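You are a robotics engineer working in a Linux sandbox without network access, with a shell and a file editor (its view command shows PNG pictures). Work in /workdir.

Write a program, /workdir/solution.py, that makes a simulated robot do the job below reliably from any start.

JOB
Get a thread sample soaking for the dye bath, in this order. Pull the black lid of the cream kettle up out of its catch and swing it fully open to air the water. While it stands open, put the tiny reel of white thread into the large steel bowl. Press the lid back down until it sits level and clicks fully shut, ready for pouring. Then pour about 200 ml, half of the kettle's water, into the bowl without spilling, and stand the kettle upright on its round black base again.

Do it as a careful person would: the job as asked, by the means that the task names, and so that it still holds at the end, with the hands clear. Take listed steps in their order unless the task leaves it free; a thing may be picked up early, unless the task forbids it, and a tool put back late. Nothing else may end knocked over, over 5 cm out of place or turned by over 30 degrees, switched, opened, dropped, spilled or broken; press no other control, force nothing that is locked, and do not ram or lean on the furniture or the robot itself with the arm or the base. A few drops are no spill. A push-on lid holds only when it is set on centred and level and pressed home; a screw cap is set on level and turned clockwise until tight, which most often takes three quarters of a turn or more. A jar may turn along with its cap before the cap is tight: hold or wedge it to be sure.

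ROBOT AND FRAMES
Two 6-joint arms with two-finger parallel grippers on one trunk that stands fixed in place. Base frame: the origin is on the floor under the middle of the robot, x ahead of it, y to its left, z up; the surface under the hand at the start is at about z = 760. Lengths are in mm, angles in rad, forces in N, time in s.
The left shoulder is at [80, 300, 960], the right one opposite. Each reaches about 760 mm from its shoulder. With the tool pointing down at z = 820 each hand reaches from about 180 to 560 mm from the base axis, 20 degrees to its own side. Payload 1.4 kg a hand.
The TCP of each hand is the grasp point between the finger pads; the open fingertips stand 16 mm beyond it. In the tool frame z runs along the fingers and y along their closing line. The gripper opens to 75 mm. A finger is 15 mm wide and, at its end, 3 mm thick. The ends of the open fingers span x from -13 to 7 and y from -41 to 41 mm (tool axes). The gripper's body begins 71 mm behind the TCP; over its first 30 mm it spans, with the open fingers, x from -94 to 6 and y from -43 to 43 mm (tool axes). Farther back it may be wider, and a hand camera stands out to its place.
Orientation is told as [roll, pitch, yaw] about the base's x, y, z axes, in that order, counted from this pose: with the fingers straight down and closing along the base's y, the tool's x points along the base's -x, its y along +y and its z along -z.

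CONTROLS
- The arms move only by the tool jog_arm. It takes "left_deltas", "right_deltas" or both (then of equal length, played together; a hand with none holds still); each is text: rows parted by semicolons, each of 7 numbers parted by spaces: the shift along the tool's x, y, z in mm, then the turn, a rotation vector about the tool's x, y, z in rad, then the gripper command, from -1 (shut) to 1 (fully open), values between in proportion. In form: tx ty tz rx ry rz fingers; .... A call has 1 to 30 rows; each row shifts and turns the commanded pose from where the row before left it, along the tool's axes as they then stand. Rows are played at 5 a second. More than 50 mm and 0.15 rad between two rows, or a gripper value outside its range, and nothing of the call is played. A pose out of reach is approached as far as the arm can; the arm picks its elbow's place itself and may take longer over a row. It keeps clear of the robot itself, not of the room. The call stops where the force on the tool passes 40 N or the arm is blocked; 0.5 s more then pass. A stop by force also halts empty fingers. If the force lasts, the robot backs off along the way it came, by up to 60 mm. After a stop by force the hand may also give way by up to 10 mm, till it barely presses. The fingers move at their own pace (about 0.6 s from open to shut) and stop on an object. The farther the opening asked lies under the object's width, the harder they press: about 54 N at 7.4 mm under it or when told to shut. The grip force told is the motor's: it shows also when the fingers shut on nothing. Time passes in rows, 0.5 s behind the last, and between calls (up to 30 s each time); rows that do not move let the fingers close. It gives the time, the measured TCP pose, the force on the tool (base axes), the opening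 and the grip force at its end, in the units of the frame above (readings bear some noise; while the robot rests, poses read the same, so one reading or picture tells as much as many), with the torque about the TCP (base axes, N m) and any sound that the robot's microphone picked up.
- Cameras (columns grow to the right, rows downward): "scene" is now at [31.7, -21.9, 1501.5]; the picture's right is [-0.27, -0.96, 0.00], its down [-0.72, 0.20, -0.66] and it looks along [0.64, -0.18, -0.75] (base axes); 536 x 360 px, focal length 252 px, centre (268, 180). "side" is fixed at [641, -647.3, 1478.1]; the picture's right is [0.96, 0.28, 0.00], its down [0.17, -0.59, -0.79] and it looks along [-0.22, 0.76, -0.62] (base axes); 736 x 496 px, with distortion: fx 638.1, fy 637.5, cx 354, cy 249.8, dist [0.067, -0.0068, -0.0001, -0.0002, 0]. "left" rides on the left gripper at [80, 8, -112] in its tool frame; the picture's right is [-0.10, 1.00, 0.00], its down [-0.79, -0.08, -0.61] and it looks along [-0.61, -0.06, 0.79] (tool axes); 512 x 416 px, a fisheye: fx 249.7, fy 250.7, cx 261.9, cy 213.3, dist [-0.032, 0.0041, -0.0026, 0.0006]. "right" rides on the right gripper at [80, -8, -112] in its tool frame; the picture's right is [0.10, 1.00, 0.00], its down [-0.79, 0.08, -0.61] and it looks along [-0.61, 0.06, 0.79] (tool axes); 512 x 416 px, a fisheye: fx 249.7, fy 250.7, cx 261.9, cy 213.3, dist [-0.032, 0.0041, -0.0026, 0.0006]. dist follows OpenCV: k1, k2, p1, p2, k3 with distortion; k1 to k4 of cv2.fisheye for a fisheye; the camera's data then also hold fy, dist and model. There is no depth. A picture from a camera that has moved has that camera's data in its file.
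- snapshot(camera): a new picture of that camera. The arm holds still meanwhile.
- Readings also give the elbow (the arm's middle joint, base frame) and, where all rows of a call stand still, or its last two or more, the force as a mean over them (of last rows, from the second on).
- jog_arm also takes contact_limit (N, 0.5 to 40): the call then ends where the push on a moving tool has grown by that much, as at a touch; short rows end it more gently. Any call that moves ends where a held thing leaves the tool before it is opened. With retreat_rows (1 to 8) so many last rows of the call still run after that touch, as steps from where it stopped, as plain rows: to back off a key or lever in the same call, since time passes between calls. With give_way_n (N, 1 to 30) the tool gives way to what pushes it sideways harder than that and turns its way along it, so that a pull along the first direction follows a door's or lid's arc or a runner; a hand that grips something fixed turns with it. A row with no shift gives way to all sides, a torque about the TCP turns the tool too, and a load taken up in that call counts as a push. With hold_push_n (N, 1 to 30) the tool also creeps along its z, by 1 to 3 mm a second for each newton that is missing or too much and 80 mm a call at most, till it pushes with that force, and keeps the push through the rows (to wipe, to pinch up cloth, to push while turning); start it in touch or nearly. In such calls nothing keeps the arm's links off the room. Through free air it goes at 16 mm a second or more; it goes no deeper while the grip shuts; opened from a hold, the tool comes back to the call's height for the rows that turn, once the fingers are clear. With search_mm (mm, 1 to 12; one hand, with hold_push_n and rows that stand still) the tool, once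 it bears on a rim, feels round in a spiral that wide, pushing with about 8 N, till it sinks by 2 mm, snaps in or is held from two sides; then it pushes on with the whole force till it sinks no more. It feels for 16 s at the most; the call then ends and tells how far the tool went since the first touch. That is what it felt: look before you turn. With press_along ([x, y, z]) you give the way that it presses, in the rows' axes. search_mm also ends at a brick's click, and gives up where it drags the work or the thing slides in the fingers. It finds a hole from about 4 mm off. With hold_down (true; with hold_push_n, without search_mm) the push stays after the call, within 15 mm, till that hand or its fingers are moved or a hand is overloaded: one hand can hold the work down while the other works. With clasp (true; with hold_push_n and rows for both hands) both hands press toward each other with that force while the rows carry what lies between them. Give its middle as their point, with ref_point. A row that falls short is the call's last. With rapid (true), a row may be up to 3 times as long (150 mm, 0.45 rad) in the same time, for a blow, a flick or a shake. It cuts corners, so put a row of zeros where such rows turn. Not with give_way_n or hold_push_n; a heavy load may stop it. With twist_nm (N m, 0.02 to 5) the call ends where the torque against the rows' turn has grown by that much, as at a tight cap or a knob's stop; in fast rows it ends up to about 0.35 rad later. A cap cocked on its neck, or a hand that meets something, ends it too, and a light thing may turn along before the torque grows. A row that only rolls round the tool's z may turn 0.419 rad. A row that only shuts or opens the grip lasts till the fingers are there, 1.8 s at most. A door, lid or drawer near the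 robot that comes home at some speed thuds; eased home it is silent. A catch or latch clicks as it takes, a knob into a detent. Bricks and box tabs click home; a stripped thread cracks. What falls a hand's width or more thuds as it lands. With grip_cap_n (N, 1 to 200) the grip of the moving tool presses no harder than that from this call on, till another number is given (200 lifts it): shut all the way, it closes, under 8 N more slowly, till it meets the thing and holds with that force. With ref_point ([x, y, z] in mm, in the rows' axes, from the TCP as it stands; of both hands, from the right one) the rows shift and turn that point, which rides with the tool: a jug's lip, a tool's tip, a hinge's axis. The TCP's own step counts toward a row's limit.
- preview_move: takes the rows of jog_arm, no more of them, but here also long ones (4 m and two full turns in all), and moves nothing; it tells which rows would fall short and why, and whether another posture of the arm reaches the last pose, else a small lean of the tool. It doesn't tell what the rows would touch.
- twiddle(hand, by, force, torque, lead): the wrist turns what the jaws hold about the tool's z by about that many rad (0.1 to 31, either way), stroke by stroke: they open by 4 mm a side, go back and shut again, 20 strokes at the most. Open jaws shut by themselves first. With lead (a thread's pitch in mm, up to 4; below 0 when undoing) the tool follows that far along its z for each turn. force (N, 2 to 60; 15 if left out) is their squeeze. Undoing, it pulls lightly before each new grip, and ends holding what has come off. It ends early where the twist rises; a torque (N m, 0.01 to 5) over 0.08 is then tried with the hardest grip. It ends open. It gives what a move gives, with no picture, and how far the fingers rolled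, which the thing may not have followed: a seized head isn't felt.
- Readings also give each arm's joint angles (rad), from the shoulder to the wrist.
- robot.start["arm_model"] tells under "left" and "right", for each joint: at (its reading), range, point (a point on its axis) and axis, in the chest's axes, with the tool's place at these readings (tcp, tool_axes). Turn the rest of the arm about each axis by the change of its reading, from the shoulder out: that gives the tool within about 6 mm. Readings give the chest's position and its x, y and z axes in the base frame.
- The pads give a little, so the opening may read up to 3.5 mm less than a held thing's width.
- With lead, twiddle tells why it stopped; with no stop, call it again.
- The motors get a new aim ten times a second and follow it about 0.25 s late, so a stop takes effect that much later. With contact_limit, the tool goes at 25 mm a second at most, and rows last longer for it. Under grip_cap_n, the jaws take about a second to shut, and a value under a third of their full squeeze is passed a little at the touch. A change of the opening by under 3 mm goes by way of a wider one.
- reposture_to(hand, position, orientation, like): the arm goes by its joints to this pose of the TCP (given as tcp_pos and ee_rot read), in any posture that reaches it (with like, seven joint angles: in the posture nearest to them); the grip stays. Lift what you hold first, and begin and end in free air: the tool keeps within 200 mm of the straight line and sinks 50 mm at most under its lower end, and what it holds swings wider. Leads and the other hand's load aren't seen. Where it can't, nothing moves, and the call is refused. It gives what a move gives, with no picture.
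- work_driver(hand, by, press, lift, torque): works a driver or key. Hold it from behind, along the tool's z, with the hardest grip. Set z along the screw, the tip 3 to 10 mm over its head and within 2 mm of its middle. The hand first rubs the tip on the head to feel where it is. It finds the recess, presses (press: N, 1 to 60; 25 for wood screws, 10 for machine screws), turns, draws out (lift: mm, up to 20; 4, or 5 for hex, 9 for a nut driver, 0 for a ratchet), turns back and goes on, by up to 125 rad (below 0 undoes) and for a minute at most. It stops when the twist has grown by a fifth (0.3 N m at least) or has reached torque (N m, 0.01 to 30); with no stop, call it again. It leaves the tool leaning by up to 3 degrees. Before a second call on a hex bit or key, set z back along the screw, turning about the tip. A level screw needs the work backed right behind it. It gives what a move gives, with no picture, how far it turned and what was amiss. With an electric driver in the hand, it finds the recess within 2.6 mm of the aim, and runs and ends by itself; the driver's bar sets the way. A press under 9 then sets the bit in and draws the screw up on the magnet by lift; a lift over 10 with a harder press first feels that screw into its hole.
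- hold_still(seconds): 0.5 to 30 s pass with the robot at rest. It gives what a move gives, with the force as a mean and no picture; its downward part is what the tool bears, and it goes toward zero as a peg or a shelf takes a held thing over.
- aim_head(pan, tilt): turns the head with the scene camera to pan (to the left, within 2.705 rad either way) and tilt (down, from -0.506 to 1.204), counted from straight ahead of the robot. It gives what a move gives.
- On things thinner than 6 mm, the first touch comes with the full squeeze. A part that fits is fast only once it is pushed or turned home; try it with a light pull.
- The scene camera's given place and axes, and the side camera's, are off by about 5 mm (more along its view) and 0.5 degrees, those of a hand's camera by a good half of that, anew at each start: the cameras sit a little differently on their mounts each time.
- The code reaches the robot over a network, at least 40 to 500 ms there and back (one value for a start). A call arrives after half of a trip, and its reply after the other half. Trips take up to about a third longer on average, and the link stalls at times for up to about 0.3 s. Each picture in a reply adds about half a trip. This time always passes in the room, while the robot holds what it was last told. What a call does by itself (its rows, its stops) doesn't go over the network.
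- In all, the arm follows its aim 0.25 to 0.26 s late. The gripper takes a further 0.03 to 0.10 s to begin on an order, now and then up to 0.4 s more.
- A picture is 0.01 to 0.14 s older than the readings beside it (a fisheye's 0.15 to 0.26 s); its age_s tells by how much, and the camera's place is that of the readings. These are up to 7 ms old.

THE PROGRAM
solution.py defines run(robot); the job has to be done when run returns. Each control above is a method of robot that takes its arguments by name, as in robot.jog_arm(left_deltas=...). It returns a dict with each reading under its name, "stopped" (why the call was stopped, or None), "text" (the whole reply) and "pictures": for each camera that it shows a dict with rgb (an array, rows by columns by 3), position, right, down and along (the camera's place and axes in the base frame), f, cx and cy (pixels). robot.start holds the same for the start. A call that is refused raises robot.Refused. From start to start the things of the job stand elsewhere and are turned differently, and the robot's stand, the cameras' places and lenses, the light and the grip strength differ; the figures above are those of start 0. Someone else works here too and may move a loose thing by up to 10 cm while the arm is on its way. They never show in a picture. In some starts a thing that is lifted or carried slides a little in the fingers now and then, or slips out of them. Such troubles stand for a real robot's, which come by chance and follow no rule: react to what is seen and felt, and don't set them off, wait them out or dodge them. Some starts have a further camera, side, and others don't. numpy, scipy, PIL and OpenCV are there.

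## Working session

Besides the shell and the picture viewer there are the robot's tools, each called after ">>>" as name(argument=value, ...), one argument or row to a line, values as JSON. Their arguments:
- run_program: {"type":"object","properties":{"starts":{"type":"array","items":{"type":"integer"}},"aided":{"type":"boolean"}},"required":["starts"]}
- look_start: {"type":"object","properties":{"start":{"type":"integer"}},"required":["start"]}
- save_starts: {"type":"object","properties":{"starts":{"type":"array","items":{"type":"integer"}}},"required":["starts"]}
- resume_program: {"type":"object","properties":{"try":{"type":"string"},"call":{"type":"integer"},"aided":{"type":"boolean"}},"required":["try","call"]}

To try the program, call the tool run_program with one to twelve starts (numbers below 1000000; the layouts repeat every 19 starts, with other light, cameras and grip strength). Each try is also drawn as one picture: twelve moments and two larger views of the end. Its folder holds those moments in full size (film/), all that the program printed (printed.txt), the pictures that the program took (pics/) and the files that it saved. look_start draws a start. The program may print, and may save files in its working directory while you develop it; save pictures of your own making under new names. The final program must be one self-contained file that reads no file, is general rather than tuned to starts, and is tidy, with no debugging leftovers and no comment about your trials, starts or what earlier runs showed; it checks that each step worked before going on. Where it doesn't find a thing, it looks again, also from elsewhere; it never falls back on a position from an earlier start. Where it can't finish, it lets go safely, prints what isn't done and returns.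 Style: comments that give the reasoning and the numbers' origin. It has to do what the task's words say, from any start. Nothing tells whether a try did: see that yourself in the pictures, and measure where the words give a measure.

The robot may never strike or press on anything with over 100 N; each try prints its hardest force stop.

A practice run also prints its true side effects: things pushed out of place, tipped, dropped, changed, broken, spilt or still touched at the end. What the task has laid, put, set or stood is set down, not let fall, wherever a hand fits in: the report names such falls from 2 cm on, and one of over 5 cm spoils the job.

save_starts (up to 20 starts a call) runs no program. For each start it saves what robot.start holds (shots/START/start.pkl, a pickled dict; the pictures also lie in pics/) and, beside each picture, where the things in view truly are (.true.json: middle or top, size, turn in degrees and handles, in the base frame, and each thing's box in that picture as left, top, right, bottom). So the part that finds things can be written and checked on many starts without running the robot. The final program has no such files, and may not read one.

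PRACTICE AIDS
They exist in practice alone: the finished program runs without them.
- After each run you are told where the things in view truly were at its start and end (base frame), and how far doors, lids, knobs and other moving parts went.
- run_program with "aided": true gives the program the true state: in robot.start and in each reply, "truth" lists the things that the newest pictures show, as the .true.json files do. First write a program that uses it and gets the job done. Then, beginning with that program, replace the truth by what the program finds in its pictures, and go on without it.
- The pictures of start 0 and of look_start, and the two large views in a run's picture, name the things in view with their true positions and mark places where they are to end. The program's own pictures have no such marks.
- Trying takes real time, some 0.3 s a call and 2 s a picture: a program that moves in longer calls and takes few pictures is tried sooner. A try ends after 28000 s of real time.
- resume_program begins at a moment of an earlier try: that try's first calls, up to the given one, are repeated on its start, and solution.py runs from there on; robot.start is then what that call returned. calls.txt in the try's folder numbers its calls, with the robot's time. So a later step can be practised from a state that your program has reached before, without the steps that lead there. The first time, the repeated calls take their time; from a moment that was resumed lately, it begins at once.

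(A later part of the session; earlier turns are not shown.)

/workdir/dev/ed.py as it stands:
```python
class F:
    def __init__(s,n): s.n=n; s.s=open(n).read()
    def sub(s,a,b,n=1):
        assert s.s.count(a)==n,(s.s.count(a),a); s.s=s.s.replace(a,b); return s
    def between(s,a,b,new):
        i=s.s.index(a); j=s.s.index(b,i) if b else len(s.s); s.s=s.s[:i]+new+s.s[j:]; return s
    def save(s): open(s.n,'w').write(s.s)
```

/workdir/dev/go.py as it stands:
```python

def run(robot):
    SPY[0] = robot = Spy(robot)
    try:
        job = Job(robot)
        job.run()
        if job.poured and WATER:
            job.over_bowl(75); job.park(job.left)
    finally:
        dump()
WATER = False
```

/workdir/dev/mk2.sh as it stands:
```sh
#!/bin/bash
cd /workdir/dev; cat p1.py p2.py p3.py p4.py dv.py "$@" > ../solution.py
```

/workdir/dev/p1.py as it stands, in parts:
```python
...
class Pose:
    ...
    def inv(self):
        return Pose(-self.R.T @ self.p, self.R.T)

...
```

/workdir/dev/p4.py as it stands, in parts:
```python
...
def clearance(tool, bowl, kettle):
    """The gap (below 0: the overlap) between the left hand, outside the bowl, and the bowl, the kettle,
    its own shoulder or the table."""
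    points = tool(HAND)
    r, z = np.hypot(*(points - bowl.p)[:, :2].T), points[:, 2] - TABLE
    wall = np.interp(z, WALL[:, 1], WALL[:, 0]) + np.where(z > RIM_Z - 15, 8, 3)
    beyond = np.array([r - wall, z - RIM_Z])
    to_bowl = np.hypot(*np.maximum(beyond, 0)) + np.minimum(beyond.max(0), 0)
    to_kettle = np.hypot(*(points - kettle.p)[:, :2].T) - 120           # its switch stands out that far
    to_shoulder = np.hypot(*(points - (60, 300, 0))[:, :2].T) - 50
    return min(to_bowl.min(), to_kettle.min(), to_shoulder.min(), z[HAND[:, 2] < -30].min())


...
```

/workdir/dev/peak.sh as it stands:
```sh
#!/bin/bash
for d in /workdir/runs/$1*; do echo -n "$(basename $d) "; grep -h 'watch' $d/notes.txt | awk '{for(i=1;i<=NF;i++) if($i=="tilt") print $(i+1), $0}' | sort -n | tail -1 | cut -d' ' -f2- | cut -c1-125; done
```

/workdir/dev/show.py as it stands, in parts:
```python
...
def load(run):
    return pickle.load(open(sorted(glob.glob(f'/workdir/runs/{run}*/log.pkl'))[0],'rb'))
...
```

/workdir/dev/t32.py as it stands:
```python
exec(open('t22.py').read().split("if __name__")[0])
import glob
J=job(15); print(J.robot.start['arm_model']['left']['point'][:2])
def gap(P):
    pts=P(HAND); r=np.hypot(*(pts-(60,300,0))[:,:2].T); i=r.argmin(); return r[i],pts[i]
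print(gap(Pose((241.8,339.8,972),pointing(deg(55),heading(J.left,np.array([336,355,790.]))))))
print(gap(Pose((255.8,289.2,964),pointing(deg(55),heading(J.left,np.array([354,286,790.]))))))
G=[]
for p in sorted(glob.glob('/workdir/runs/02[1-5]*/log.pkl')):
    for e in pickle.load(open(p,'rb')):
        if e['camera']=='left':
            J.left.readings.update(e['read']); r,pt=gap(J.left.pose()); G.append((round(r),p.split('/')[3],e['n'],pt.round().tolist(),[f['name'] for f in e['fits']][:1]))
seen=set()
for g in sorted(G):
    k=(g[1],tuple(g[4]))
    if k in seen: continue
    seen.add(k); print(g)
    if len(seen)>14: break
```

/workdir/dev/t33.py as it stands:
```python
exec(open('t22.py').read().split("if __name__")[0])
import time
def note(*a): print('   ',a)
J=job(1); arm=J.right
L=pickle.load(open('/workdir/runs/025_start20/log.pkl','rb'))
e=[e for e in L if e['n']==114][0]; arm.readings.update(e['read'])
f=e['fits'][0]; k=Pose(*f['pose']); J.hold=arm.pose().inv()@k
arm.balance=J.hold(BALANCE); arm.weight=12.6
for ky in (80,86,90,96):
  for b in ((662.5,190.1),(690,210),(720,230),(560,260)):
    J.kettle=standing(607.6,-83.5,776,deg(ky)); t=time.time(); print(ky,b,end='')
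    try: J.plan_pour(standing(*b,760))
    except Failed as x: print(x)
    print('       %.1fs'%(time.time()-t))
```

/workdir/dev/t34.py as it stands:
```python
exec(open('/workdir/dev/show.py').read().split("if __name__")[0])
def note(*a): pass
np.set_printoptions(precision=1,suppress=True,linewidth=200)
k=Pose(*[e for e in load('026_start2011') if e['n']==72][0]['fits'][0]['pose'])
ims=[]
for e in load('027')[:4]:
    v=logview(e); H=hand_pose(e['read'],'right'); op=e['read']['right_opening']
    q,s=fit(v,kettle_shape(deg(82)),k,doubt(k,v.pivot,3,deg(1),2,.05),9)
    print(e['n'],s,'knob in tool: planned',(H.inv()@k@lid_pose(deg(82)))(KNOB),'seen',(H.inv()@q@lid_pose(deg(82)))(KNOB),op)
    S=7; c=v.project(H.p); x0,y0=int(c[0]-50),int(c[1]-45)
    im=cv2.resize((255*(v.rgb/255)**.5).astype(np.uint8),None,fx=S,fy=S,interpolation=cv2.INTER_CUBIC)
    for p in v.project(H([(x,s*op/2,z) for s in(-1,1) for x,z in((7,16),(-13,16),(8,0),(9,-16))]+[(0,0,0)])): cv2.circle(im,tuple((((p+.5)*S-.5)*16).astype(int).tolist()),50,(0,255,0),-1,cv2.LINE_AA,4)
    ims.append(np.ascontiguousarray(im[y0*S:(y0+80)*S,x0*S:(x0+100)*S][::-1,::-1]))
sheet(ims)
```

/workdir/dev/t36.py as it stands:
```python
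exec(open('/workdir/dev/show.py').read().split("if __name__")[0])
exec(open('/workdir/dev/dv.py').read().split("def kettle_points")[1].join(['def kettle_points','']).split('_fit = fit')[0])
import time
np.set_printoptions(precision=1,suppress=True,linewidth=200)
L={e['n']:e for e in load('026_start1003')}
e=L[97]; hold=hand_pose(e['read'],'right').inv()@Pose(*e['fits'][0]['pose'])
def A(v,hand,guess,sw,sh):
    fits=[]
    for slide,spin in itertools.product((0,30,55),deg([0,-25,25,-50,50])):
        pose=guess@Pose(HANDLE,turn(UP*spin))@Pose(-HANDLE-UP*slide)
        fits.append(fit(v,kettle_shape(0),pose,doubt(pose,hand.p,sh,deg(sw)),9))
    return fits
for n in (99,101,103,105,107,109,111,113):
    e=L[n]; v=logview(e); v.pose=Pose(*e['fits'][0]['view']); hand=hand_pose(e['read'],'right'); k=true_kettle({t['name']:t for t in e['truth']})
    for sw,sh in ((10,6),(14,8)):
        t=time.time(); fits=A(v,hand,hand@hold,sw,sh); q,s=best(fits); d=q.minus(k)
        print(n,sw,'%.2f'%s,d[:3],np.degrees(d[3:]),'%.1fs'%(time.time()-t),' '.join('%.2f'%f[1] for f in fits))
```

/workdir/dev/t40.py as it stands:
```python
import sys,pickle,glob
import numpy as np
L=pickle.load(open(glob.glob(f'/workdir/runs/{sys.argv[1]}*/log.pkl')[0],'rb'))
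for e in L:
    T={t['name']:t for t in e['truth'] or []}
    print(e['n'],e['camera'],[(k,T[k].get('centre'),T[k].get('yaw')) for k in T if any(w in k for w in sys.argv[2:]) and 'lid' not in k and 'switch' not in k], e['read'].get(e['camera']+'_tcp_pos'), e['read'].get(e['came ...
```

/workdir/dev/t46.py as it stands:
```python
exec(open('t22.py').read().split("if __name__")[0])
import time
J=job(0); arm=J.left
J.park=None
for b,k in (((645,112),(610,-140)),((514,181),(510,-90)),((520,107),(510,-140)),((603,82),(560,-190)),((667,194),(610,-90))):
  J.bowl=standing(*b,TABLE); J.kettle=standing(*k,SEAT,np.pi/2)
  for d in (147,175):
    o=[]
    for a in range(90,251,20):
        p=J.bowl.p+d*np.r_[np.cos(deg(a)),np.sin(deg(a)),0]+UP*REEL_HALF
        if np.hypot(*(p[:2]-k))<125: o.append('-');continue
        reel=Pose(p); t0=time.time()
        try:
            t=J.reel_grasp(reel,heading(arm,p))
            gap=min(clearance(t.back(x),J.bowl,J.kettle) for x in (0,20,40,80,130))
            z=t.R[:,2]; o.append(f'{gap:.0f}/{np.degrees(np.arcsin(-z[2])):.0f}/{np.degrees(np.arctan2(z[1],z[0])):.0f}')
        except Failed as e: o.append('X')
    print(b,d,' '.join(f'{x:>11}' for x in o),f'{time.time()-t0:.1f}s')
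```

```bash
cd /workdir/dev && python3 - <<'E'
from ed import F
f=F('p4.py')
f.sub('''    to_kettle = np.hypot(*(points - kettle.p)[:, :2].T) - 120           # its switch stands out that far
''','''    x, y, _ = kettle.inv()(points).T
    to_kettle = np.hypot(x, y) - np.interp(x, (0, 60), (120, 90))       # the switch stands out, behind
''')
f.save()
E
python3 t46.py | cut -c88-; ./mk2.sh go.py
```

```text
   17/35/30     7/35/28           - 0.2s
   25/42/28     6/35/-4           - 0.2s
   17/35/29     6/35/27    -5/35/28 0.2s
   25/42/26    23/42/38           - 0.2s
   13/35/21     5/35/20           - 0.3s
   25/42/33    13/35/17           - 0.3s
  15/35/25     6/35/24    -10/35/9 0.2s
  24/42/22     13/35/6           - 0.2s
   15/35/24    12/35/37   -10/42/21 0.3s
   24/42/22    18/35/19           - 0.3s
```

>>> run_program(
  starts=[8404,12808,10606,11,13909,15010,16111,17212],
  aided=true,
)

```text
start 8404: the program ran to its end; ended at 256 s after 174 calls; force stops 0; side effects: none; picture: runs/041_start8404/film.png
truly, at the start (base frame, mm): kettle lid middle [561.0, -193.0, 975.0], turned to -0.0 degrees (shut 0.0, open 82.0); thread spool middle [413.0, 156.0, 781.0], turned 133.0 degrees; dye bowl middle [603.0, 82.0, 822.0], turned 83.0 degrees; kettle middle [560.0, -221.0, 874.0], turned -90.0 degrees; kettle switch middle [463.0, -245.0, 798.0], turned to 0.0 degrees (shut 0.0, open 14.0); kettle base cord middle [569.0, -318.0, 769.0]; kettle plug middle [540.0, -430.0, 781.0], turned -90.0 degrees; kettle base middle [560.0, -190.0, 771.0], turned -90.0 degrees; ball winder core middle [740.0, -230.0, 807.0], turned -90.0 degrees; taut yarn hank middle [676.0, 550.0, 813.0], turned -90.0 degrees; ball winder core middle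 [800.0, -310.0, 807.0], turned -90.0 degrees
truly, at the end (base frame, mm): kettle lid middle [561.0, -194.0, 975.0], turned to -0.0 degrees (shut 0.0, open 82.0); thread spool middle [631.0, 94.0, 778.0], turned 134.0 degrees; dye bowl middle [603.0, 82.0, 822.0], turned 83.0 degrees; kettle middle [565.0, -222.0, 874.0], turned -82.0 degrees; kettle plug middle [540.0, -430.0, 781.0], turned -90.0 degrees; kettle switch middle [472.0, -259.0, 798.0], turned to 0.0 degrees (shut 0.0, open 14.0); kettle base cord middle [569.0, -318.0, 769.0]; taut yarn hank middle [676.0, 550.0, 813.0], turned -90.0 degrees; kettle base middle [560.0, -190.0, 771.0], turned -90.0 degrees; ball winder crank middle [660.0, -670.0, 823.0], turned to 0.0 degrees (shut 0.0, open 360.0)
truly, parts that move: kettle lid turns from 0 (shut) to 82 (open) degrees: -0 at the start, -0 to 82 on the way, -0 at the end; kettle switch turns from 0 (shut) to 14 (open) degrees: 0 at the start, 0 to 0 on the way, 0 at the end; ball winder crank turns from 0 (shut) to 360 (open) degrees: 0 at the start, 0 to 0 on the way, 0 at the end; ball winder chuck turns from 0 (shut) to 360 (open) degrees: 0 at the start, 0 to 0 on the way, 0 at the end; spool winder run key slides from 0 (shut) to 2 (open) mm: -0 at the start, -0 to -0 on the way, -0 at the end; counter zero key slides from 0 (shut) to 2 (open) mm: -0 at the start, -0 to -0 on the way, -0 at the end
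done

start 12808: the program ran to its end; ended at 324 s after 180 calls; force stops 0; side effects: none; picture: runs/041_start12808/film.png
truly, at the start (base frame, mm): kettle lid middle [611.0, -143.0, 975.0], turned to -0.0 degrees (shut 0.0, open 82.0); thread spool middle [461.0, 237.0, 781.0], turned -60.0 degrees; dye bowl middle [645.0, 112.0, 822.0], turned -10.0 degrees; kettle middle [610.0, -171.0, 874.0], turned -90.0 degrees; kettle switch middle [513.0, -195.0, 798.0], turned to 0.0 degrees (shut 0.0, open 14.0); kettle plug middle [590.0, -380.0, 781.0], turned -90.0 degrees; kettle base cord middle [619.0, -268.0, 769.0]; kettle base middle [610.0, -140.0, 771.0], turned -90.0 degrees; ball winder core middle [790.0, -180.0, 807.0], turned -90.0 degrees
truly, at the end (base frame, mm): kettle lid middle [612.0, -142.0, 975.0], turned to -0.0 degrees (shut 0.0, open 82.0); thread spool middle [682.0, 107.0, 778.0], turned 146.0 degrees; dye bowl middle [645.0, 112.0, 822.0], turned -10.0 degrees; kettle middle [611.0, -170.0, 874.0], turned -91.0 degrees; kettle plug middle [590.0, -380.0, 781.0], turned -90.0 degrees; kettle switch middle [514.0, -192.0, 798.0], turned to 0.0 degrees (shut 0.0, open 14.0); kettle base cord middle [619.0, -268.0, 769.0]
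truly, parts that move: kettle lid turns from 0 (shut) to 82 (open) degrees: -0 at the start, -0 to 82 on the way, -0 at the end; kettle switch turns from 0 (shut) to 14 (open) degrees: 0 at the start, 0 to 0 on the way, 0 at the end; ball winder crank turns from 0 (shut) to 360 (open) degrees: 0 at the start, 0 to 0 on the way, 0 at the end; ball winder chuck turns from 0 (shut) to 360 (open) degrees: 0 at the start, 0 to 0 on the way, 0 at the end
done

start 10606: the program ran to its end; ended at 298 s after 198 calls; force stops 0; side effects: none; picture: runs/041_start10606/film.png
truly, at the start (base frame, mm): kettle lid middle [561.0, -93.0, 975.0], turned to -0.0 degrees (shut 0.0, open 82.0); thread spool middle [416.0, 174.0, 781.0], turned 157.0 degrees; dye bowl middle [593.0, 196.0, 822.0], turned 94.0 degrees; kettle middle [560.0, -121.0, 874.0], turned -90.0 degrees; kettle plug middle [540.0, -330.0, 781.0], turned -90.0 degrees; kettle switch middle [463.0, -145.0, 798.0], turned to 0.0 degrees (shut 0.0, open 14.0); kettle base cord middle [569.0, -218.0, 769.0]; kettle base middle [560.0, -90.0, 771.0], turned -90.0 degrees; ball winder crank middle [660.0, -570.0, 823.0], turned to 0.0 degrees (shut 0.0, open 360.0); ball winder core middle [740.0, -130.0, 807.0], turned -90.0 degrees; ball winder core middle [800.0, -210.0, 807.0], turned -90.0 degrees
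truly, at the end (base frame, mm): kettle lid middle [564.0, -97.0, 975.0], turned to -0.0 degrees (shut 0.0, open 82.0); thread spool middle [624.0, 195.0, 778.0], turned 123.0 degrees; dye bowl middle [593.0, 196.0, 822.0], turned 93.0 degrees; kettle middle [564.0, -125.0, 874.0], turned -89.0 degrees; kettle plug middle [540.0, -330.0, 781.0], turned -90.0 degrees; kettle switch middle [468.0, -150.0, 798.0], turned to 0.0 degrees (shut 0.0, open 14.0); ball winder crank middle [660.0, -570.0, 823.0], turned to 0.0 degrees (shut 0.0, open 360.0); kettle base cord middle [569.0, -218.0, 769.0]; taut yarn hank middle [676.0, 650.0, 813.0], turned -90.0 degrees
truly, parts that move: kettle lid turns from 0 (shut) to 82 (open) degrees: -0 at the start, -0 to 82 on the way, -0 at the end; kettle switch turns from 0 (shut) to 14 (open) degrees: 0 at the start, 0 to 0 on the way, 0 at the end; ball winder crank turns from 0 (shut) to 360 (open) degrees: 0 at the start, 0 to 0 on the way, 0 at the end; ball winder chuck turns from 0 (shut) to 360 (open) degrees: 0 at the start, 0 to 0 on the way, 0 at the end
open the lid: a pose is out of reach
put the reel into the bowl: the fingers shut to 0 mm, which is not the right thing
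done

start 11: the program ran to its end; ended at 312 s after 191 calls; force stops 0; side effects: none; picture: runs/041_start11/film.png
truly, at the start (base frame, mm): kettle lid middle [561.0, -143.0, 975.0], turned to -0.0 degrees (shut 0.0, open 82.0); thread spool middle [405.0, 132.0, 781.0], turned 65.0 degrees; dye bowl middle [580.0, 120.0, 822.0], turned -90.0 degrees; kettle middle [560.0, -171.0, 874.0], turned -90.0 degrees; kettle base top [560.0, -140.0, 777.0], turned 0.0 degrees; kettle switch middle [463.0, -195.0, 798.0], turned to 0.0 degrees (shut 0.0, open 14.0); kettle plug middle [540.0, -380.0, 781.0], turned -90.0 degrees; kettle base cord middle [569.0, -268.0, 769.0]; kettle base middle [560.0, -140.0, 771.0], turned -90.0 degrees; ball winder core middle [740.0, -180.0, 807.0], turned -90.0 degrees; ball winder core middle [800.0, -260.0, 807.0], turned -90.0 degrees; ball winder crank middle [660.0, -620.0, 823.0], turned to 0.0 degrees (shut 0.0, open 360.0); taut yarn hank middle [676.0, 600.0, 813.0], turned -90.0 degrees
truly, at the end (base frame, mm): kettle lid middle [563.0, -144.0, 975.0], turned to -0.0 degrees (shut 0.0, open 82.0); thread spool middle [608.0, 140.0, 778.0], turned -41.0 degrees; dye bowl middle [580.0, 120.0, 822.0], turned -90.0 degrees; kettle middle [563.0, -172.0, 874.0], turned -90.0 degrees; kettle base top [560.0, -140.0, 777.0], turned 0.0 degrees; kettle plug middle [540.0, -380.0, 781.0], turned -90.0 degrees; kettle switch middle [466.0, -196.0, 798.0], turned to 0.0 degrees (shut 0.0, open 14.0); kettle base cord middle [569.0, -268.0, 769.0]; ball winder crank middle [660.0, -620.0, 823.0], turned to 0.0 degrees (shut 0.0, open 360.0); taut yarn hank middle [676.0, 600.0, 813.0], turned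 -90.0 degrees
truly, parts that move: kettle lid turns from 0 (shut) to 82 (open) degrees: -0 at the start, -0 to 82 on the way, -0 at the end; kettle switch turns from 0 (shut) to 14 (open) degrees: 0 at the start, 0 to 0 on the way, 0 at the end; ball winder crank turns from 0 (shut) to 360 (open) degrees: 0 at the start, 0 to 0 on the way, 0 at the end; ball winder chuck turns from 0 (shut) to 360 (open) degrees: 0 at the start, 0 to 0 on the way, 0 at the end
put the reel into the bowl: the fingers shut to 0 mm, which is not the right thing
done

start 13909: the program ran to its end; ended at 317 s after 188 calls; force stops 0; side effects: none; picture: runs/041_start13909/film.png
truly, at the start (base frame, mm): kettle lid middle [611.0, -93.0, 975.0], turned to -0.0 degrees (shut 0.0, open 82.0); thread spool middle [449.0, 92.0, 781.0], turned 157.0 degrees; dye bowl middle [667.0, 194.0, 822.0], turned 6.0 degrees; kettle middle [610.0, -121.0, 874.0], turned -90.0 degrees; kettle switch middle [513.0, -145.0, 798.0], turned to 0.0 degrees (shut 0.0, open 14.0); kettle plug middle [590.0, -330.0, 781.0], turned -90.0 degrees; kettle base cord middle [619.0, -218.0, 769.0]; kettle base middle [610.0, -90.0, 771.0], turned -90.0 degrees; ball winder crank middle [710.0, -570.0, 823.0], turned to 0.0 degrees (shut 0.0, open 360.0); ball winder core middle [790.0, -130.0, 807.0], turned -90.0 degrees
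truly, at the end (base frame, mm): kettle lid middle [614.0, -95.0, 975.0], turned to -0.0 degrees (shut 0.0, open 82.0); thread spool middle [702.0, 183.0, 778.0], turned -67.0 degrees; dye bowl middle [667.0, 194.0, 822.0], turned 6.0 degrees; kettle middle [612.0, -123.0, 874.0], turned -94.0 degrees; kettle plug middle [590.0, -330.0, 781.0], turned -90.0 degrees; kettle switch middle [514.0, -139.0, 798.0], turned to 0.0 degrees (shut 0.0, open 14.0); ball winder crank middle [710.0, -570.0, 823.0], turned to 0.0 degrees (shut 0.0, open 360.0); kettle base cord middle [619.0, -218.0, 769.0]
truly, parts that move: kettle lid turns from 0 (shut) to 82 (open) degrees: -0 at the start, -0 to 82 on the way, -0 at the end; kettle switch turns from 0 (shut) to 14 (open) degrees: 0 at the start, 0 to 0 on the way, 0 at the end; ball winder crank turns from 0 (shut) to 360 (open) degrees: 0 at the start, 0 to 0 on the way, 0 at the end; ball winder chuck turns from 0 (shut) to 360 (open) degrees: 0 at the start, 0 to 0 on the way, 0 at the end
put the reel into the bowl: the thing is not where it was
done

start 15010: the program ran to its end; ended at 249 s after 176 calls; force stops 0; side effects: none; picture: runs/041_start15010/film.png
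truly, at the start (base frame, mm): kettle lid middle [561.0, -143.0, 975.0], turned to -0.0 degrees (shut 0.0, open 82.0); thread spool middle [393.0, 220.0, 781.0], turned -48.0 degrees; dye bowl middle [580.0, 120.0, 822.0], turned -90.0 degrees; kettle middle [560.0, -171.0, 874.0], turned -90.0 degrees; kettle switch middle [463.0, -195.0, 798.0], turned to 0.0 degrees (shut 0.0, open 14.0); kettle plug middle [540.0, -380.0, 781.0], turned -90.0 degrees; kettle base cord middle [569.0, -268.0, 769.0]; kettle base middle [560.0, -140.0, 771.0], turned -90.0 degrees; ball winder core middle [740.0, -180.0, 807.0], turned -90.0 degrees; ball winder core middle [800.0, -260.0, 807.0], turned -90.0 degrees; ball winder crank middle [660.0, -620.0, 823.0], turned to 0.0 degrees (shut 0.0, open 360.0); taut yarn hank middle [676.0, 600.0, 813.0], turned -90.0 degrees
truly, at the end (base frame, mm): kettle lid middle [563.0, -141.0, 975.0], turned to -0.0 degrees (shut 0.0, open 82.0); thread spool middle [605.0, 114.0, 778.0], turned 133.0 degrees; dye bowl middle [580.0, 120.0, 822.0], turned -90.0 degrees; kettle middle [563.0, -169.0, 874.0], turned -88.0 degrees; kettle plug middle [540.0, -380.0, 781.0], turned -90.0 degrees; kettle switch middle [468.0, -195.0, 798.0], turned to 0.0 degrees (shut 0.0, open 14.0); kettle base cord middle [569.0, -268.0, 769.0]; ball winder crank middle [660.0, -620.0, 823.0], turned to 0.0 degrees (shut 0.0, open 360.0); taut yarn hank middle [676.0, 600.0, 813.0], turned -90.0 degrees
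truly, parts that move: kettle lid turns from 0 (shut) to 82 (open) degrees: -0 at the start, -0 to 82 on the way, -0 at the end; kettle switch turns from 0 (shut) to 14 (open) degrees: 0 at the start, 0 to 0 on the way, 0 at the end; ball winder crank turns from 0 (shut) to 360 (open) degrees: 0 at the start, 0 to 0 on the way, 0 at the end; ball winder chuck turns from 0 (shut) to 360 (open) degrees: 0 at the start, 0 to 0 on the way, 0 at the end
done

start 16111: the program ran to its end; ended at 377 s after 206 calls; force stops 0; side effects: none; picture: runs/041_start16111/film.png
truly, at the start (base frame, mm): kettle lid middle [611.0, -143.0, 975.0], turned to -0.0 degrees (shut 0.0, open 82.0); thread spool middle [412.0, 168.0, 781.0], turned -135.0 degrees; dye bowl middle [638.0, 132.0, 822.0], turned -10.0 degrees; kettle middle [610.0, -171.0, 874.0], turned -90.0 degrees; kettle switch middle [513.0, -195.0, 798.0], turned to 0.0 degrees (shut 0.0, open 14.0); kettle plug middle [590.0, -380.0, 781.0], turned -90.0 degrees; kettle base cord middle [619.0, -268.0, 769.0]; kettle base middle [610.0, -140.0, 771.0], turned -90.0 degrees; ball winder core middle [790.0, -180.0, 807.0], turned -90.0 degrees
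truly, at the end (base frame, mm): kettle lid middle [610.0, -144.0, 975.0], turned to -0.0 degrees (shut 0.0, open 82.0); thread spool middle [672.0, 130.0, 778.0], turned 136.0 degrees; dye bowl middle [638.0, 132.0, 822.0], turned -10.0 degrees; kettle middle [611.0, -172.0, 874.0], turned -87.0 degrees; kettle plug middle [590.0, -380.0, 781.0], turned -90.0 degrees; kettle switch middle [515.0, -200.0, 798.0], turned to 0.0 degrees (shut 0.0, open 14.0); kettle base cord middle [619.0, -268.0, 769.0]
truly, parts that move: kettle lid turns from 0 (shut) to 82 (open) degrees: -0 at the start, -0 to 82 on the way, -0 at the end; kettle switch turns from 0 (shut) to 14 (open) degrees: 0 at the start, 0 to 0 on the way, 0 at the end; ball winder crank turns from 0 (shut) to 360 (open) degrees: 0 at the start, 0 to 0 on the way, 0 at the end; ball winder chuck turns from 0 (shut) to 360 (open) degrees: 0 at the start, 0 to 0 on the way, 0 at the end; spool winder run key slides from 0 (shut) to 2 (open) mm: -0 at the start, -0 to -0 on the way, -0 at the end
done

start 17212: the program ran to its end; ended at 277 s after 188 calls; force stops 0; side effects: none; picture: runs/041_start17212/film.png
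truly, at the start (base frame, mm): kettle lid middle [511.0, -143.0, 975.0], turned to -0.0 degrees (shut 0.0, open 82.0); thread spool middle [352.0, 285.0, 781.0], turned -145.0 degrees; dye bowl middle [520.0, 107.0, 822.0], turned -84.0 degrees; kettle middle [510.0, -171.0, 874.0], turned -90.0 degrees; kettle switch middle [413.0, -195.0, 798.0], turned to 0.0 degrees (shut 0.0, open 14.0); kettle plug middle [490.0, -380.0, 781.0], turned -90.0 degrees; kettle base cord middle [519.0, -268.0, 769.0]; kettle base middle [510.0, -140.0, 771.0], turned -90.0 degrees; ball winder core middle [690.0, -180.0, 807.0], turned -90.0 degrees; ball winder core middle [750.0, -260.0, 807.0], turned -90.0 degrees; taut yarn hank middle [626.0, 600.0, 813.0], turned -90.0 degrees; ball winder crank middle [610.0, -620.0, 823.0], turned to 0.0 degrees (shut 0.0, open 360.0); empty spool middle [750.0, -40.0, 811.0], turned -90.0 degrees; ball winder chuck middle [760.0, -548.0, 811.0], turned to 0.0 degrees (shut 0.0, open 360.0)
truly, at the end (base frame, mm): kettle lid middle [516.0, -143.0, 975.0], turned to -0.0 degrees (shut 0.0, open 82.0); thread spool middle [539.0, 115.0, 778.0], turned 110.0 degrees; dye bowl middle [520.0, 107.0, 822.0], turned -84.0 degrees; kettle middle [516.0, -171.0, 874.0], turned -88.0 degrees; kettle plug middle [490.0, -380.0, 781.0], turned -90.0 degrees; kettle switch middle [421.0, -198.0, 798.0], turned to 0.0 degrees (shut 0.0, open 14.0); kettle base cord middle [519.0, -268.0, 769.0]; ball winder crank middle [610.0, -620.0, 823.0], turned to 0.0 degrees (shut 0.0, open 360.0); taut yarn hank middle [626.0, 600.0, 813.0], turned -90.0 degrees; kettle base middle [510.0, -140.0, 771.0], turned -90.0 degrees
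truly, parts that move: kettle lid turns from 0 (shut) to 82 (open) degrees: -0 at the start, -0 to 82 on the way, -0 at the end; kettle switch turns from 0 (shut) to 14 (open) degrees: 0 at the start, 0 to 0 on the way, 0 at the end; ball winder crank turns from 0 (shut) to 360 (open) degrees: 0 at the start, 0 to 0 on the way, 0 at the end; ball winder chuck turns from 0 (shut) to 360 (open) degrees: 0 at the start, 0 to 0 on the way, 0 at the end
put the reel into the bowl: the thing is not where it was
done
```

```bash
cd /workdir/dev && ./peak.sh 041 | cut -c1-90; for s in 10606 11; do echo == $s; grep -v -E 'watch|hold|kettle_|bowl_' ../runs/041_start$s/notes.txt | cut -c1-200 | awk '/reel_shape/{l=$0; if($2==p){next}; p=$2} {print}' | sed -n 1,24p;  python3 t40.py 041_start$s 'thread spool' | grep left | cut -c1-150 | head -8; done
```

```text
041_start10606 #159 t=250 watch 0.65 true [576.2 -74.3 969.3] tilt 82.87 lean 0.0 | fit-tr
041_start11 #152 t=258 watch 0.72 true [ 563.  -150.6  971.1] tilt 82.37 lean -0.4 | fit-t
041_start12808 #141 t=260 watch 0.76 true [ 622.1 -158.5  971.4] tilt 82.38 lean -0.7 | fi
041_start13909 #150 t=268 watch 0.65 true [679.7 -56.7 968.1] tilt 82.84 lean -0.4 | fit-t
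041_start15010 #137 t=203 watch 0.72 true [ 572.7 -151.1  968.6] tilt 82.63 lean -0.7 | fi
041_start16111 #169 t=325 watch 0.69 true [ 635.1 -138.5  972.5] tilt 82.49 lean -1.2 | fi
041_start17212 #149 t=229 watch 0.66 true [ 511.6 -160.7  969.5] tilt 82.66 lean 0.4 | fit
041_start8404 #137 t=209 watch 0.71 true [ 622.3 -186.3  967.8] tilt 82.71 lean 0.2 | fit-
== 10606
#6 t=8 survey 0.94 0.91 <[564.7 -95.9 784.5] [-0.2  0.1 89.7]> <[602.2 188.2 766.5] [ 0.  -0.4 -0. ]>
#8 t=16 lid 1.00 0.71
   !! 20 35.1 None ["right hand out of reach, approached as far as the arm can: row 1 (row 1: the arm can't take that pose from this posture; short by 0.0 mm and 0.07 rad)"]
#20 t=35 TROUBLE open the lid a pose is out of reach
#24 t=42 survey 0.93 0.91 <[565.3 -96.1 785.2] [-0.2  0.2 90.2]> <[602.2 188.2 766.7] [ 0.  -0.4 -0. ]>
#27 t=53 lid 81.00 0.65
#31 t=60 survey 0.93 0.91 <[565.1 -96.2 785.4] [-0.2  0.2 90.2]> <[602.2 188.3 766.7] [ 0.  -0.4 -0. ]>
      fit #35 reel_shape 0.85 [-13.1  -0.4   2.6] [-0.1 -0.4  1. ]
#35 t=72 reel? [429. 172. 790.] 0.88 <[427.1 165.8 786.7] [-0.3 -1.4  0. ]>
      fit #38 reel_shape 0.84 [-1.6  0.4  2.9] [-0.5 -0.1 -0.3]
      fit #40 reel_shape 0.82 [-16.8 -34.5  -0.9] [-1.2  2.  -2.9]
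#43 t=83 TROUBLE put the reel into the bowl the fingers shut to 0 mm, which is not the right thing
#48 t=91 survey 0.93 0.91 <[565.2 -96.2 785.2] [-0.2  0.2 90.2]> <[602.1 188.2 766.7] [ 0.  -0.4 -0. ]>
      fit #52 reel_shape 0.9 [-5.   3.5 -1.4] [-0.4 -0.5 -0.6]
#52 t=105 reel? [384.  85. 790.] 0.90 <[375.   72.5 780.1] [-0.4 -0.5 -0.6]>
      fit #56 reel_shape 0.86 [-1.7  0.8 -0.1] [-0.2 -0.1 -0.4]
      fit #58 reel_shape 0.84 [-2.6 -1.6 -0.9] [0.4 1.  0. ]
#65 t=123 place pitch 72
#68 t=127 place pitch 72
#70 t=128 place pitch 72
#74 t=134 down [left [623.7 208.2 799.4] err [ 1.6 -1.   0.4] [-0.1 -0.4 -0. ] lag [ 1.6 -0.1 -2.2] [-0.  -0.4  0.2] F [-7.5  2.4  1. ] op 23.9]
#76 t=138 place pitch 72
#79 t=140 floor 14.45
#83 t=148 survey 0.93 0.90 <[565.2 -96.2 785.2] [-0.2  0.2 90.2]> <[602.2 188.2 766.8] [ 0.  -0.4 -0. ]>
35 left [('thread spool', [416.0, 174.0, 781.0], 157.0)] [337.4, 203.9, 935.1] [0.003, -0.619, -0.337]
38 left [('thread spool', [416.0, 174.0, 781.0], 157.0)] [324.2, 172.6, 893.0] [-0.003, -0.843, -0.068]
40 left [('thread spool', [387.0, 119.0, 781.0], 158.0)] [381.7, 170.1, 837.2] [0.007, -0.836, -0.074]
52 left [('thread spool', [370.0, 87.0, 781.0], 158.0)] [351.7, 175.1, 933.3] [0.012, -0.616, -1.19]
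56 left [('thread spool', [370.0, 87.0, 781.0], 158.0)] [353.9, 126.5, 915.6] [-0.002, -0.435, -1.194]
58 left [('thread spool', [370.0, 87.0, 781.0], 158.0)] [367.2, 95.4, 840.2] [-0.002, -0.44, -1.195]
68 left [('thread spool', [581.0, 224.0, 978.0], 119.0)] [575.1, 212.9, 979.9] [0.319, 0.045, -1.946]
70 left [('thread spool', [590.0, 229.0, 929.0], 119.0)] [584.4, 217.5, 931.5] [0.332, 0.031, -1.941]
== 11
#6 t=8 survey 0.89 0.86 <[ 551.3 -138.9  786.1] [-0.2  0.2 89.4]> <[572.5 120.2 771.4] [ 0.  -0.7 -0. ]>
#8 t=20 lid 1.00 0.76
#24 t=44 lid 82.00 0.63
#28 t=52 survey 0.89 0.85 <[ 551.1 -138.1  786.4] [-0.2  0.2 88.9]> <[572.5 120.2 771.4] [ 0.  -0.7 -0. ]>
      fit #32 reel_shape 0.83 [-3.6 -3.3 -6.9] [0.8 0.6 0.2]
#32 t=66 reel? [411. 142. 790.] 0.83 <[400.4 137.7 774.6] [0.8 0.6 0.2]>
      fit #35 reel_shape 0.76 [ 2.3 -0.9 -2.8] [1.  1.2 0.7]
      fit #37 reel_shape 0.68 [  8.2 -26.8   1.2] [-0.8  0.8 -1.1]
#42 t=82 TROUBLE put the reel into the bowl the fingers shut to 0 mm, which is not the right thing
#47 t=90 survey 0.89 0.86 <[ 551.5 -138.2  786.1] [-0.2  0.2 88.9]> <[572.6 120.3 771.3] [ 0.  -0.7 -0. ]>
      fit #51 reel_shape 0.94 [ 6.8  9.7 -3.7] [ 0.5 -0.8 -0.1]
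#51 t=102 reel? [447.  49. 790.] 0.94 <[437.8  45.7 777.8] [ 0.5 -0.8 -0.1]>
      fit #54 reel_shape 0.64 [-3.9  6.6 -1.8] [0.8 1.6 1.5]
      fit #56 reel_shape 0.84 [-0.7 -2.8  0. ] [1.2 3.4 1.3]
#60 t=120 place pitch 72
#63 t=127 place pitch 72
#66 t=130 place pitch 72
#68 t=135 down [left [610.3 134.6 794.1] err [-0.4  0.5 -0. ] [-0.4 -0.3 -0.1] lag [ 2.2  1.2 -3. ] [-0.3 -0.3  0.2] F [-13.3   4.2   0.2] op 25.9]
#70 t=138 place pitch 72
#74 t=142 floor 19.31
#78 t=150 survey 0.89 0.85 <[ 551.1 -138.1  786.3] [-0.2  0.2 88.9]> <[572.6 120.2 771.4] [ 0.  -0.7 -0. ]>
#80 t=159 lid 82.00 0.65
   !! 91 177.7 None ['heard: click']
#92 t=179 click True 0
32 left [('thread spool', [405.0, 132.0, 781.0], 65.0)] [321.8, 181.8, 933.4] [0.0, -0.614, -0.427]
35 left [('thread spool', [405.0, 132.0, 781.0], 65.0)] [298.3, 152.4, 880.5] [-0.002, -0.84, -0.167]
37 left [('thread spool', [428.0, 74.0, 781.0], 72.0)] [359.1, 144.0, 817.1] [0.005, -0.832, -0.162]
51 left [('thread spool', [438.0, 46.0, 781.0], 72.0)] [412.1, 140.7, 929.5] [0.007, -0.606, -1.181]
54 left [('thread spool', [438.0, 46.0, 781.0], 72.0)] [330.3, 1.8, 866.9] [-0.002, -0.953, 0.38]
56 left [('thread spool', [438.0, 46.0, 781.0], 72.0)] [393.7, 35.2, 818.0] [-0.004, -0.969, 0.387]
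63 left [('thread spool', [547.0, 150.0, 968.0], -50.0)] [546.0, 146.0, 973.7] [0.312, 0.051, -2.079]
66 left [('thread spool', [574.0, 146.0, 918.0], -49.0)] [573.2, 142.3, 924.4] [0.283, 0.056, -2.068]
```

```bash
cd /workdir/dev && cat > t47.py <<'E'
import sys,pickle,glob
import numpy as np
rows=[]
for d in sorted(glob.glob('/workdir/runs/02[3-9]*'))+sorted(glob.glob('/workdir/runs/0[34]*')):
    try: L=pickle.load(open(d+'/log.pkl','rb'))
    except Exception: continue
    for e in L:
        F=e.get('fits',[])
        if len(F)==1 and F[0]['name']=='reel_shape':
            f=F[0]; dist=np.linalg.norm(f['guess'][0]-e['read']['left_tcp_pos'])
            rows.append((dist<100,round(float(np.linalg.norm(f['pose'][0]-f['guess'][0])),1),round(float(f['score']),2),d.split('/')[-1],e['n']))
for near in (False,True):
    r=sorted(x[1:] for x in rows if x[0]==near and x[2]>0.55); print(near,len(r),r[-7:])
    print(sorted((x[2],x[1]) for x in rows if x[0]==near)[:22])
E
python3 t47.py
```

```text
False 62 [(8.0, 0.89, '028_start2011', 36), (8.3, 0.86, '024_start13', 33), (8.5, 0.88, '025_start18', 56), (9.9, 0.74, '040_start6202', 36), (10.0, 0.75, '023_start8', 33), (10.6, 0.83, '024_start14', 51), (12.1, 0.81, '023_start9', 34)]
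[(0.64, 7.8), (0.71, 2.8), (0.74, 9.9), (0.75, 3.1), (0.75, 3.7), (0.75, 5.4), (0.75, 10.0), (0.76, 3.8), (0.79, 4.6), (0.8, 7.6), (0.8, 7.9), (0.81, 2.8), (0.81, 7.5), (0.81, 12.1), (0.82, 7.4), (0.83, 10.6), (0.84, 1.9), (0.84, 2.9), (0.84, 3.4), (0.84, 5.2), (0.84, 5.7), (0.84, 5.8)]
True 51 [(8.3, 0.82, '041_start16111', 68), (8.5, 0.73, '040_start8404', 39), (9.0, 0.82, '025_start18', 58), (10.0, 0.82, '041_start8404', 41), (10.5, 0.83, '041_start12808', 43), (28.1, 0.68, '041_start11', 37), (38.4, 0.82, '041_start10606', 40)]
[(0.11, 2.9), (0.15, 5.8), (0.26, 15.5), (0.27, 23.2), (0.28, 19.4), (0.3, 2.5), (0.31, 6.0), (0.31, 19.4), (0.35, 21.9), (0.36, 19.4), (0.51, 34.6), (0.68, 28.1), (0.73, 8.5), (0.76, 6.8), (0.78, 4.1), (0.81, 3.5), (0.81, 4.0), (0.81, 4.8), (0.81, 5.4), (0.81, 6.4), (0.82, 5.4), (0.82, 6.1)]
```

```bash
cd /workdir/dev && grep -l -i -E 'water|volume|ml' t*.py e*.py | xargs ls -lt | head; for f in $(grep -l -i -E 'water|volume| ml' t*.py | tail -3); do echo "== $f"; head -40 $f | cut -c1-220; done; ls ../runs/041_start11 ../runs/041_start11/film
```

```text
-rw-r--r-- 1 agent agent 1170 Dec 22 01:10 e18.py
-rw-r--r-- 1 agent agent  986 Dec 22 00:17 e19.py
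-rw-r--r-- 1 agent agent 2869 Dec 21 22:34 e16.py
-rw-r--r-- 1 agent agent 1108 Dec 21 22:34 t37.py
== t37.py
exec(open('/workdir/dev/show.py').read().split("if __name__")[0])
L={e['n']:e for e in load('026_start1003')}
e=L[97]; hold=hand_pose(e['read'],'right').inv()@Pose(*e['fits'][0]['pose'])
level=Pose(*e['fits'][0]['view'])@logview(e).pose.inv()
post=hand_pose(e['read'],'left')
P=lambda q:f'Pose({q.p.tolist()},{q.R.tolist()})'
open('e16.py','w').write(f'''
def run(robot):
    SPY[0] = robot = Spy(robot)
    robot.start.setdefault('arm_model', {pickle.load(open('/workdir/shots/0/start.pkl','rb'))['arm_model']!r})
    try:
        job = Job(robot)
        job.level, job.post, job.hold = {P(level)}, {P(post)}, {P(hold)}
        job.home = job.kettle = standing(559, -89.2, 776, deg(90.5)); job.bowl = standing(559.9, 168, 760)
        arm = job.right; arm.opening = 0; arm.weight = FULL; arm.lead = np.r_[4.2, -.7, 6.8, deg([.1, -.9, -.2])]; job.free_lead = np.r_[.2, -2, -3, 0, 0, 0]
        arm.goal = job.home.shifted(60 * UP) @ job.hold.inv()
        job.works('watch', job.watch)
        job.works('clear', job.clear_hands)
        job.attempt('pour', job.pour_water)
    finally:
        dump()
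''')
../runs/041_start11:
calls.txt
film
film.png
log.pkl
notes.txt
pics
printed.txt
solution.py

../runs/041_start11/film:
00_0s.png
01_20s.png
02_43s.png
03_62s.png
04_85s.png
05_98s.png
06_133s.png
07_150s.png
08_189s.png
09_216s.png
10_271s.png
11_312s.png
```

```bash
cd /workdir/dev && for f in t26.py t27.py t28.py t29.py t30.py t31.py t32.py t33.py t34.py t35.py t36.py; do echo "== $f: $(wc -l <$f) $(grep -c -i -E 'level|vol' $f)"; done; grep -n -i 'vol' *.py | cut -c1-200 | head -20
```

```text
== t26.py: 26 0
== t27.py: 36 0
== t28.py: 13 0
== t29.py: 9 0
== t30.py: 16 0
== t31.py: 25 0
== t32.py: 18 0
== t33.py: 14 0
== t34.py: 14 0
== t35.py: 18 0
== t36.py: 17 0
```

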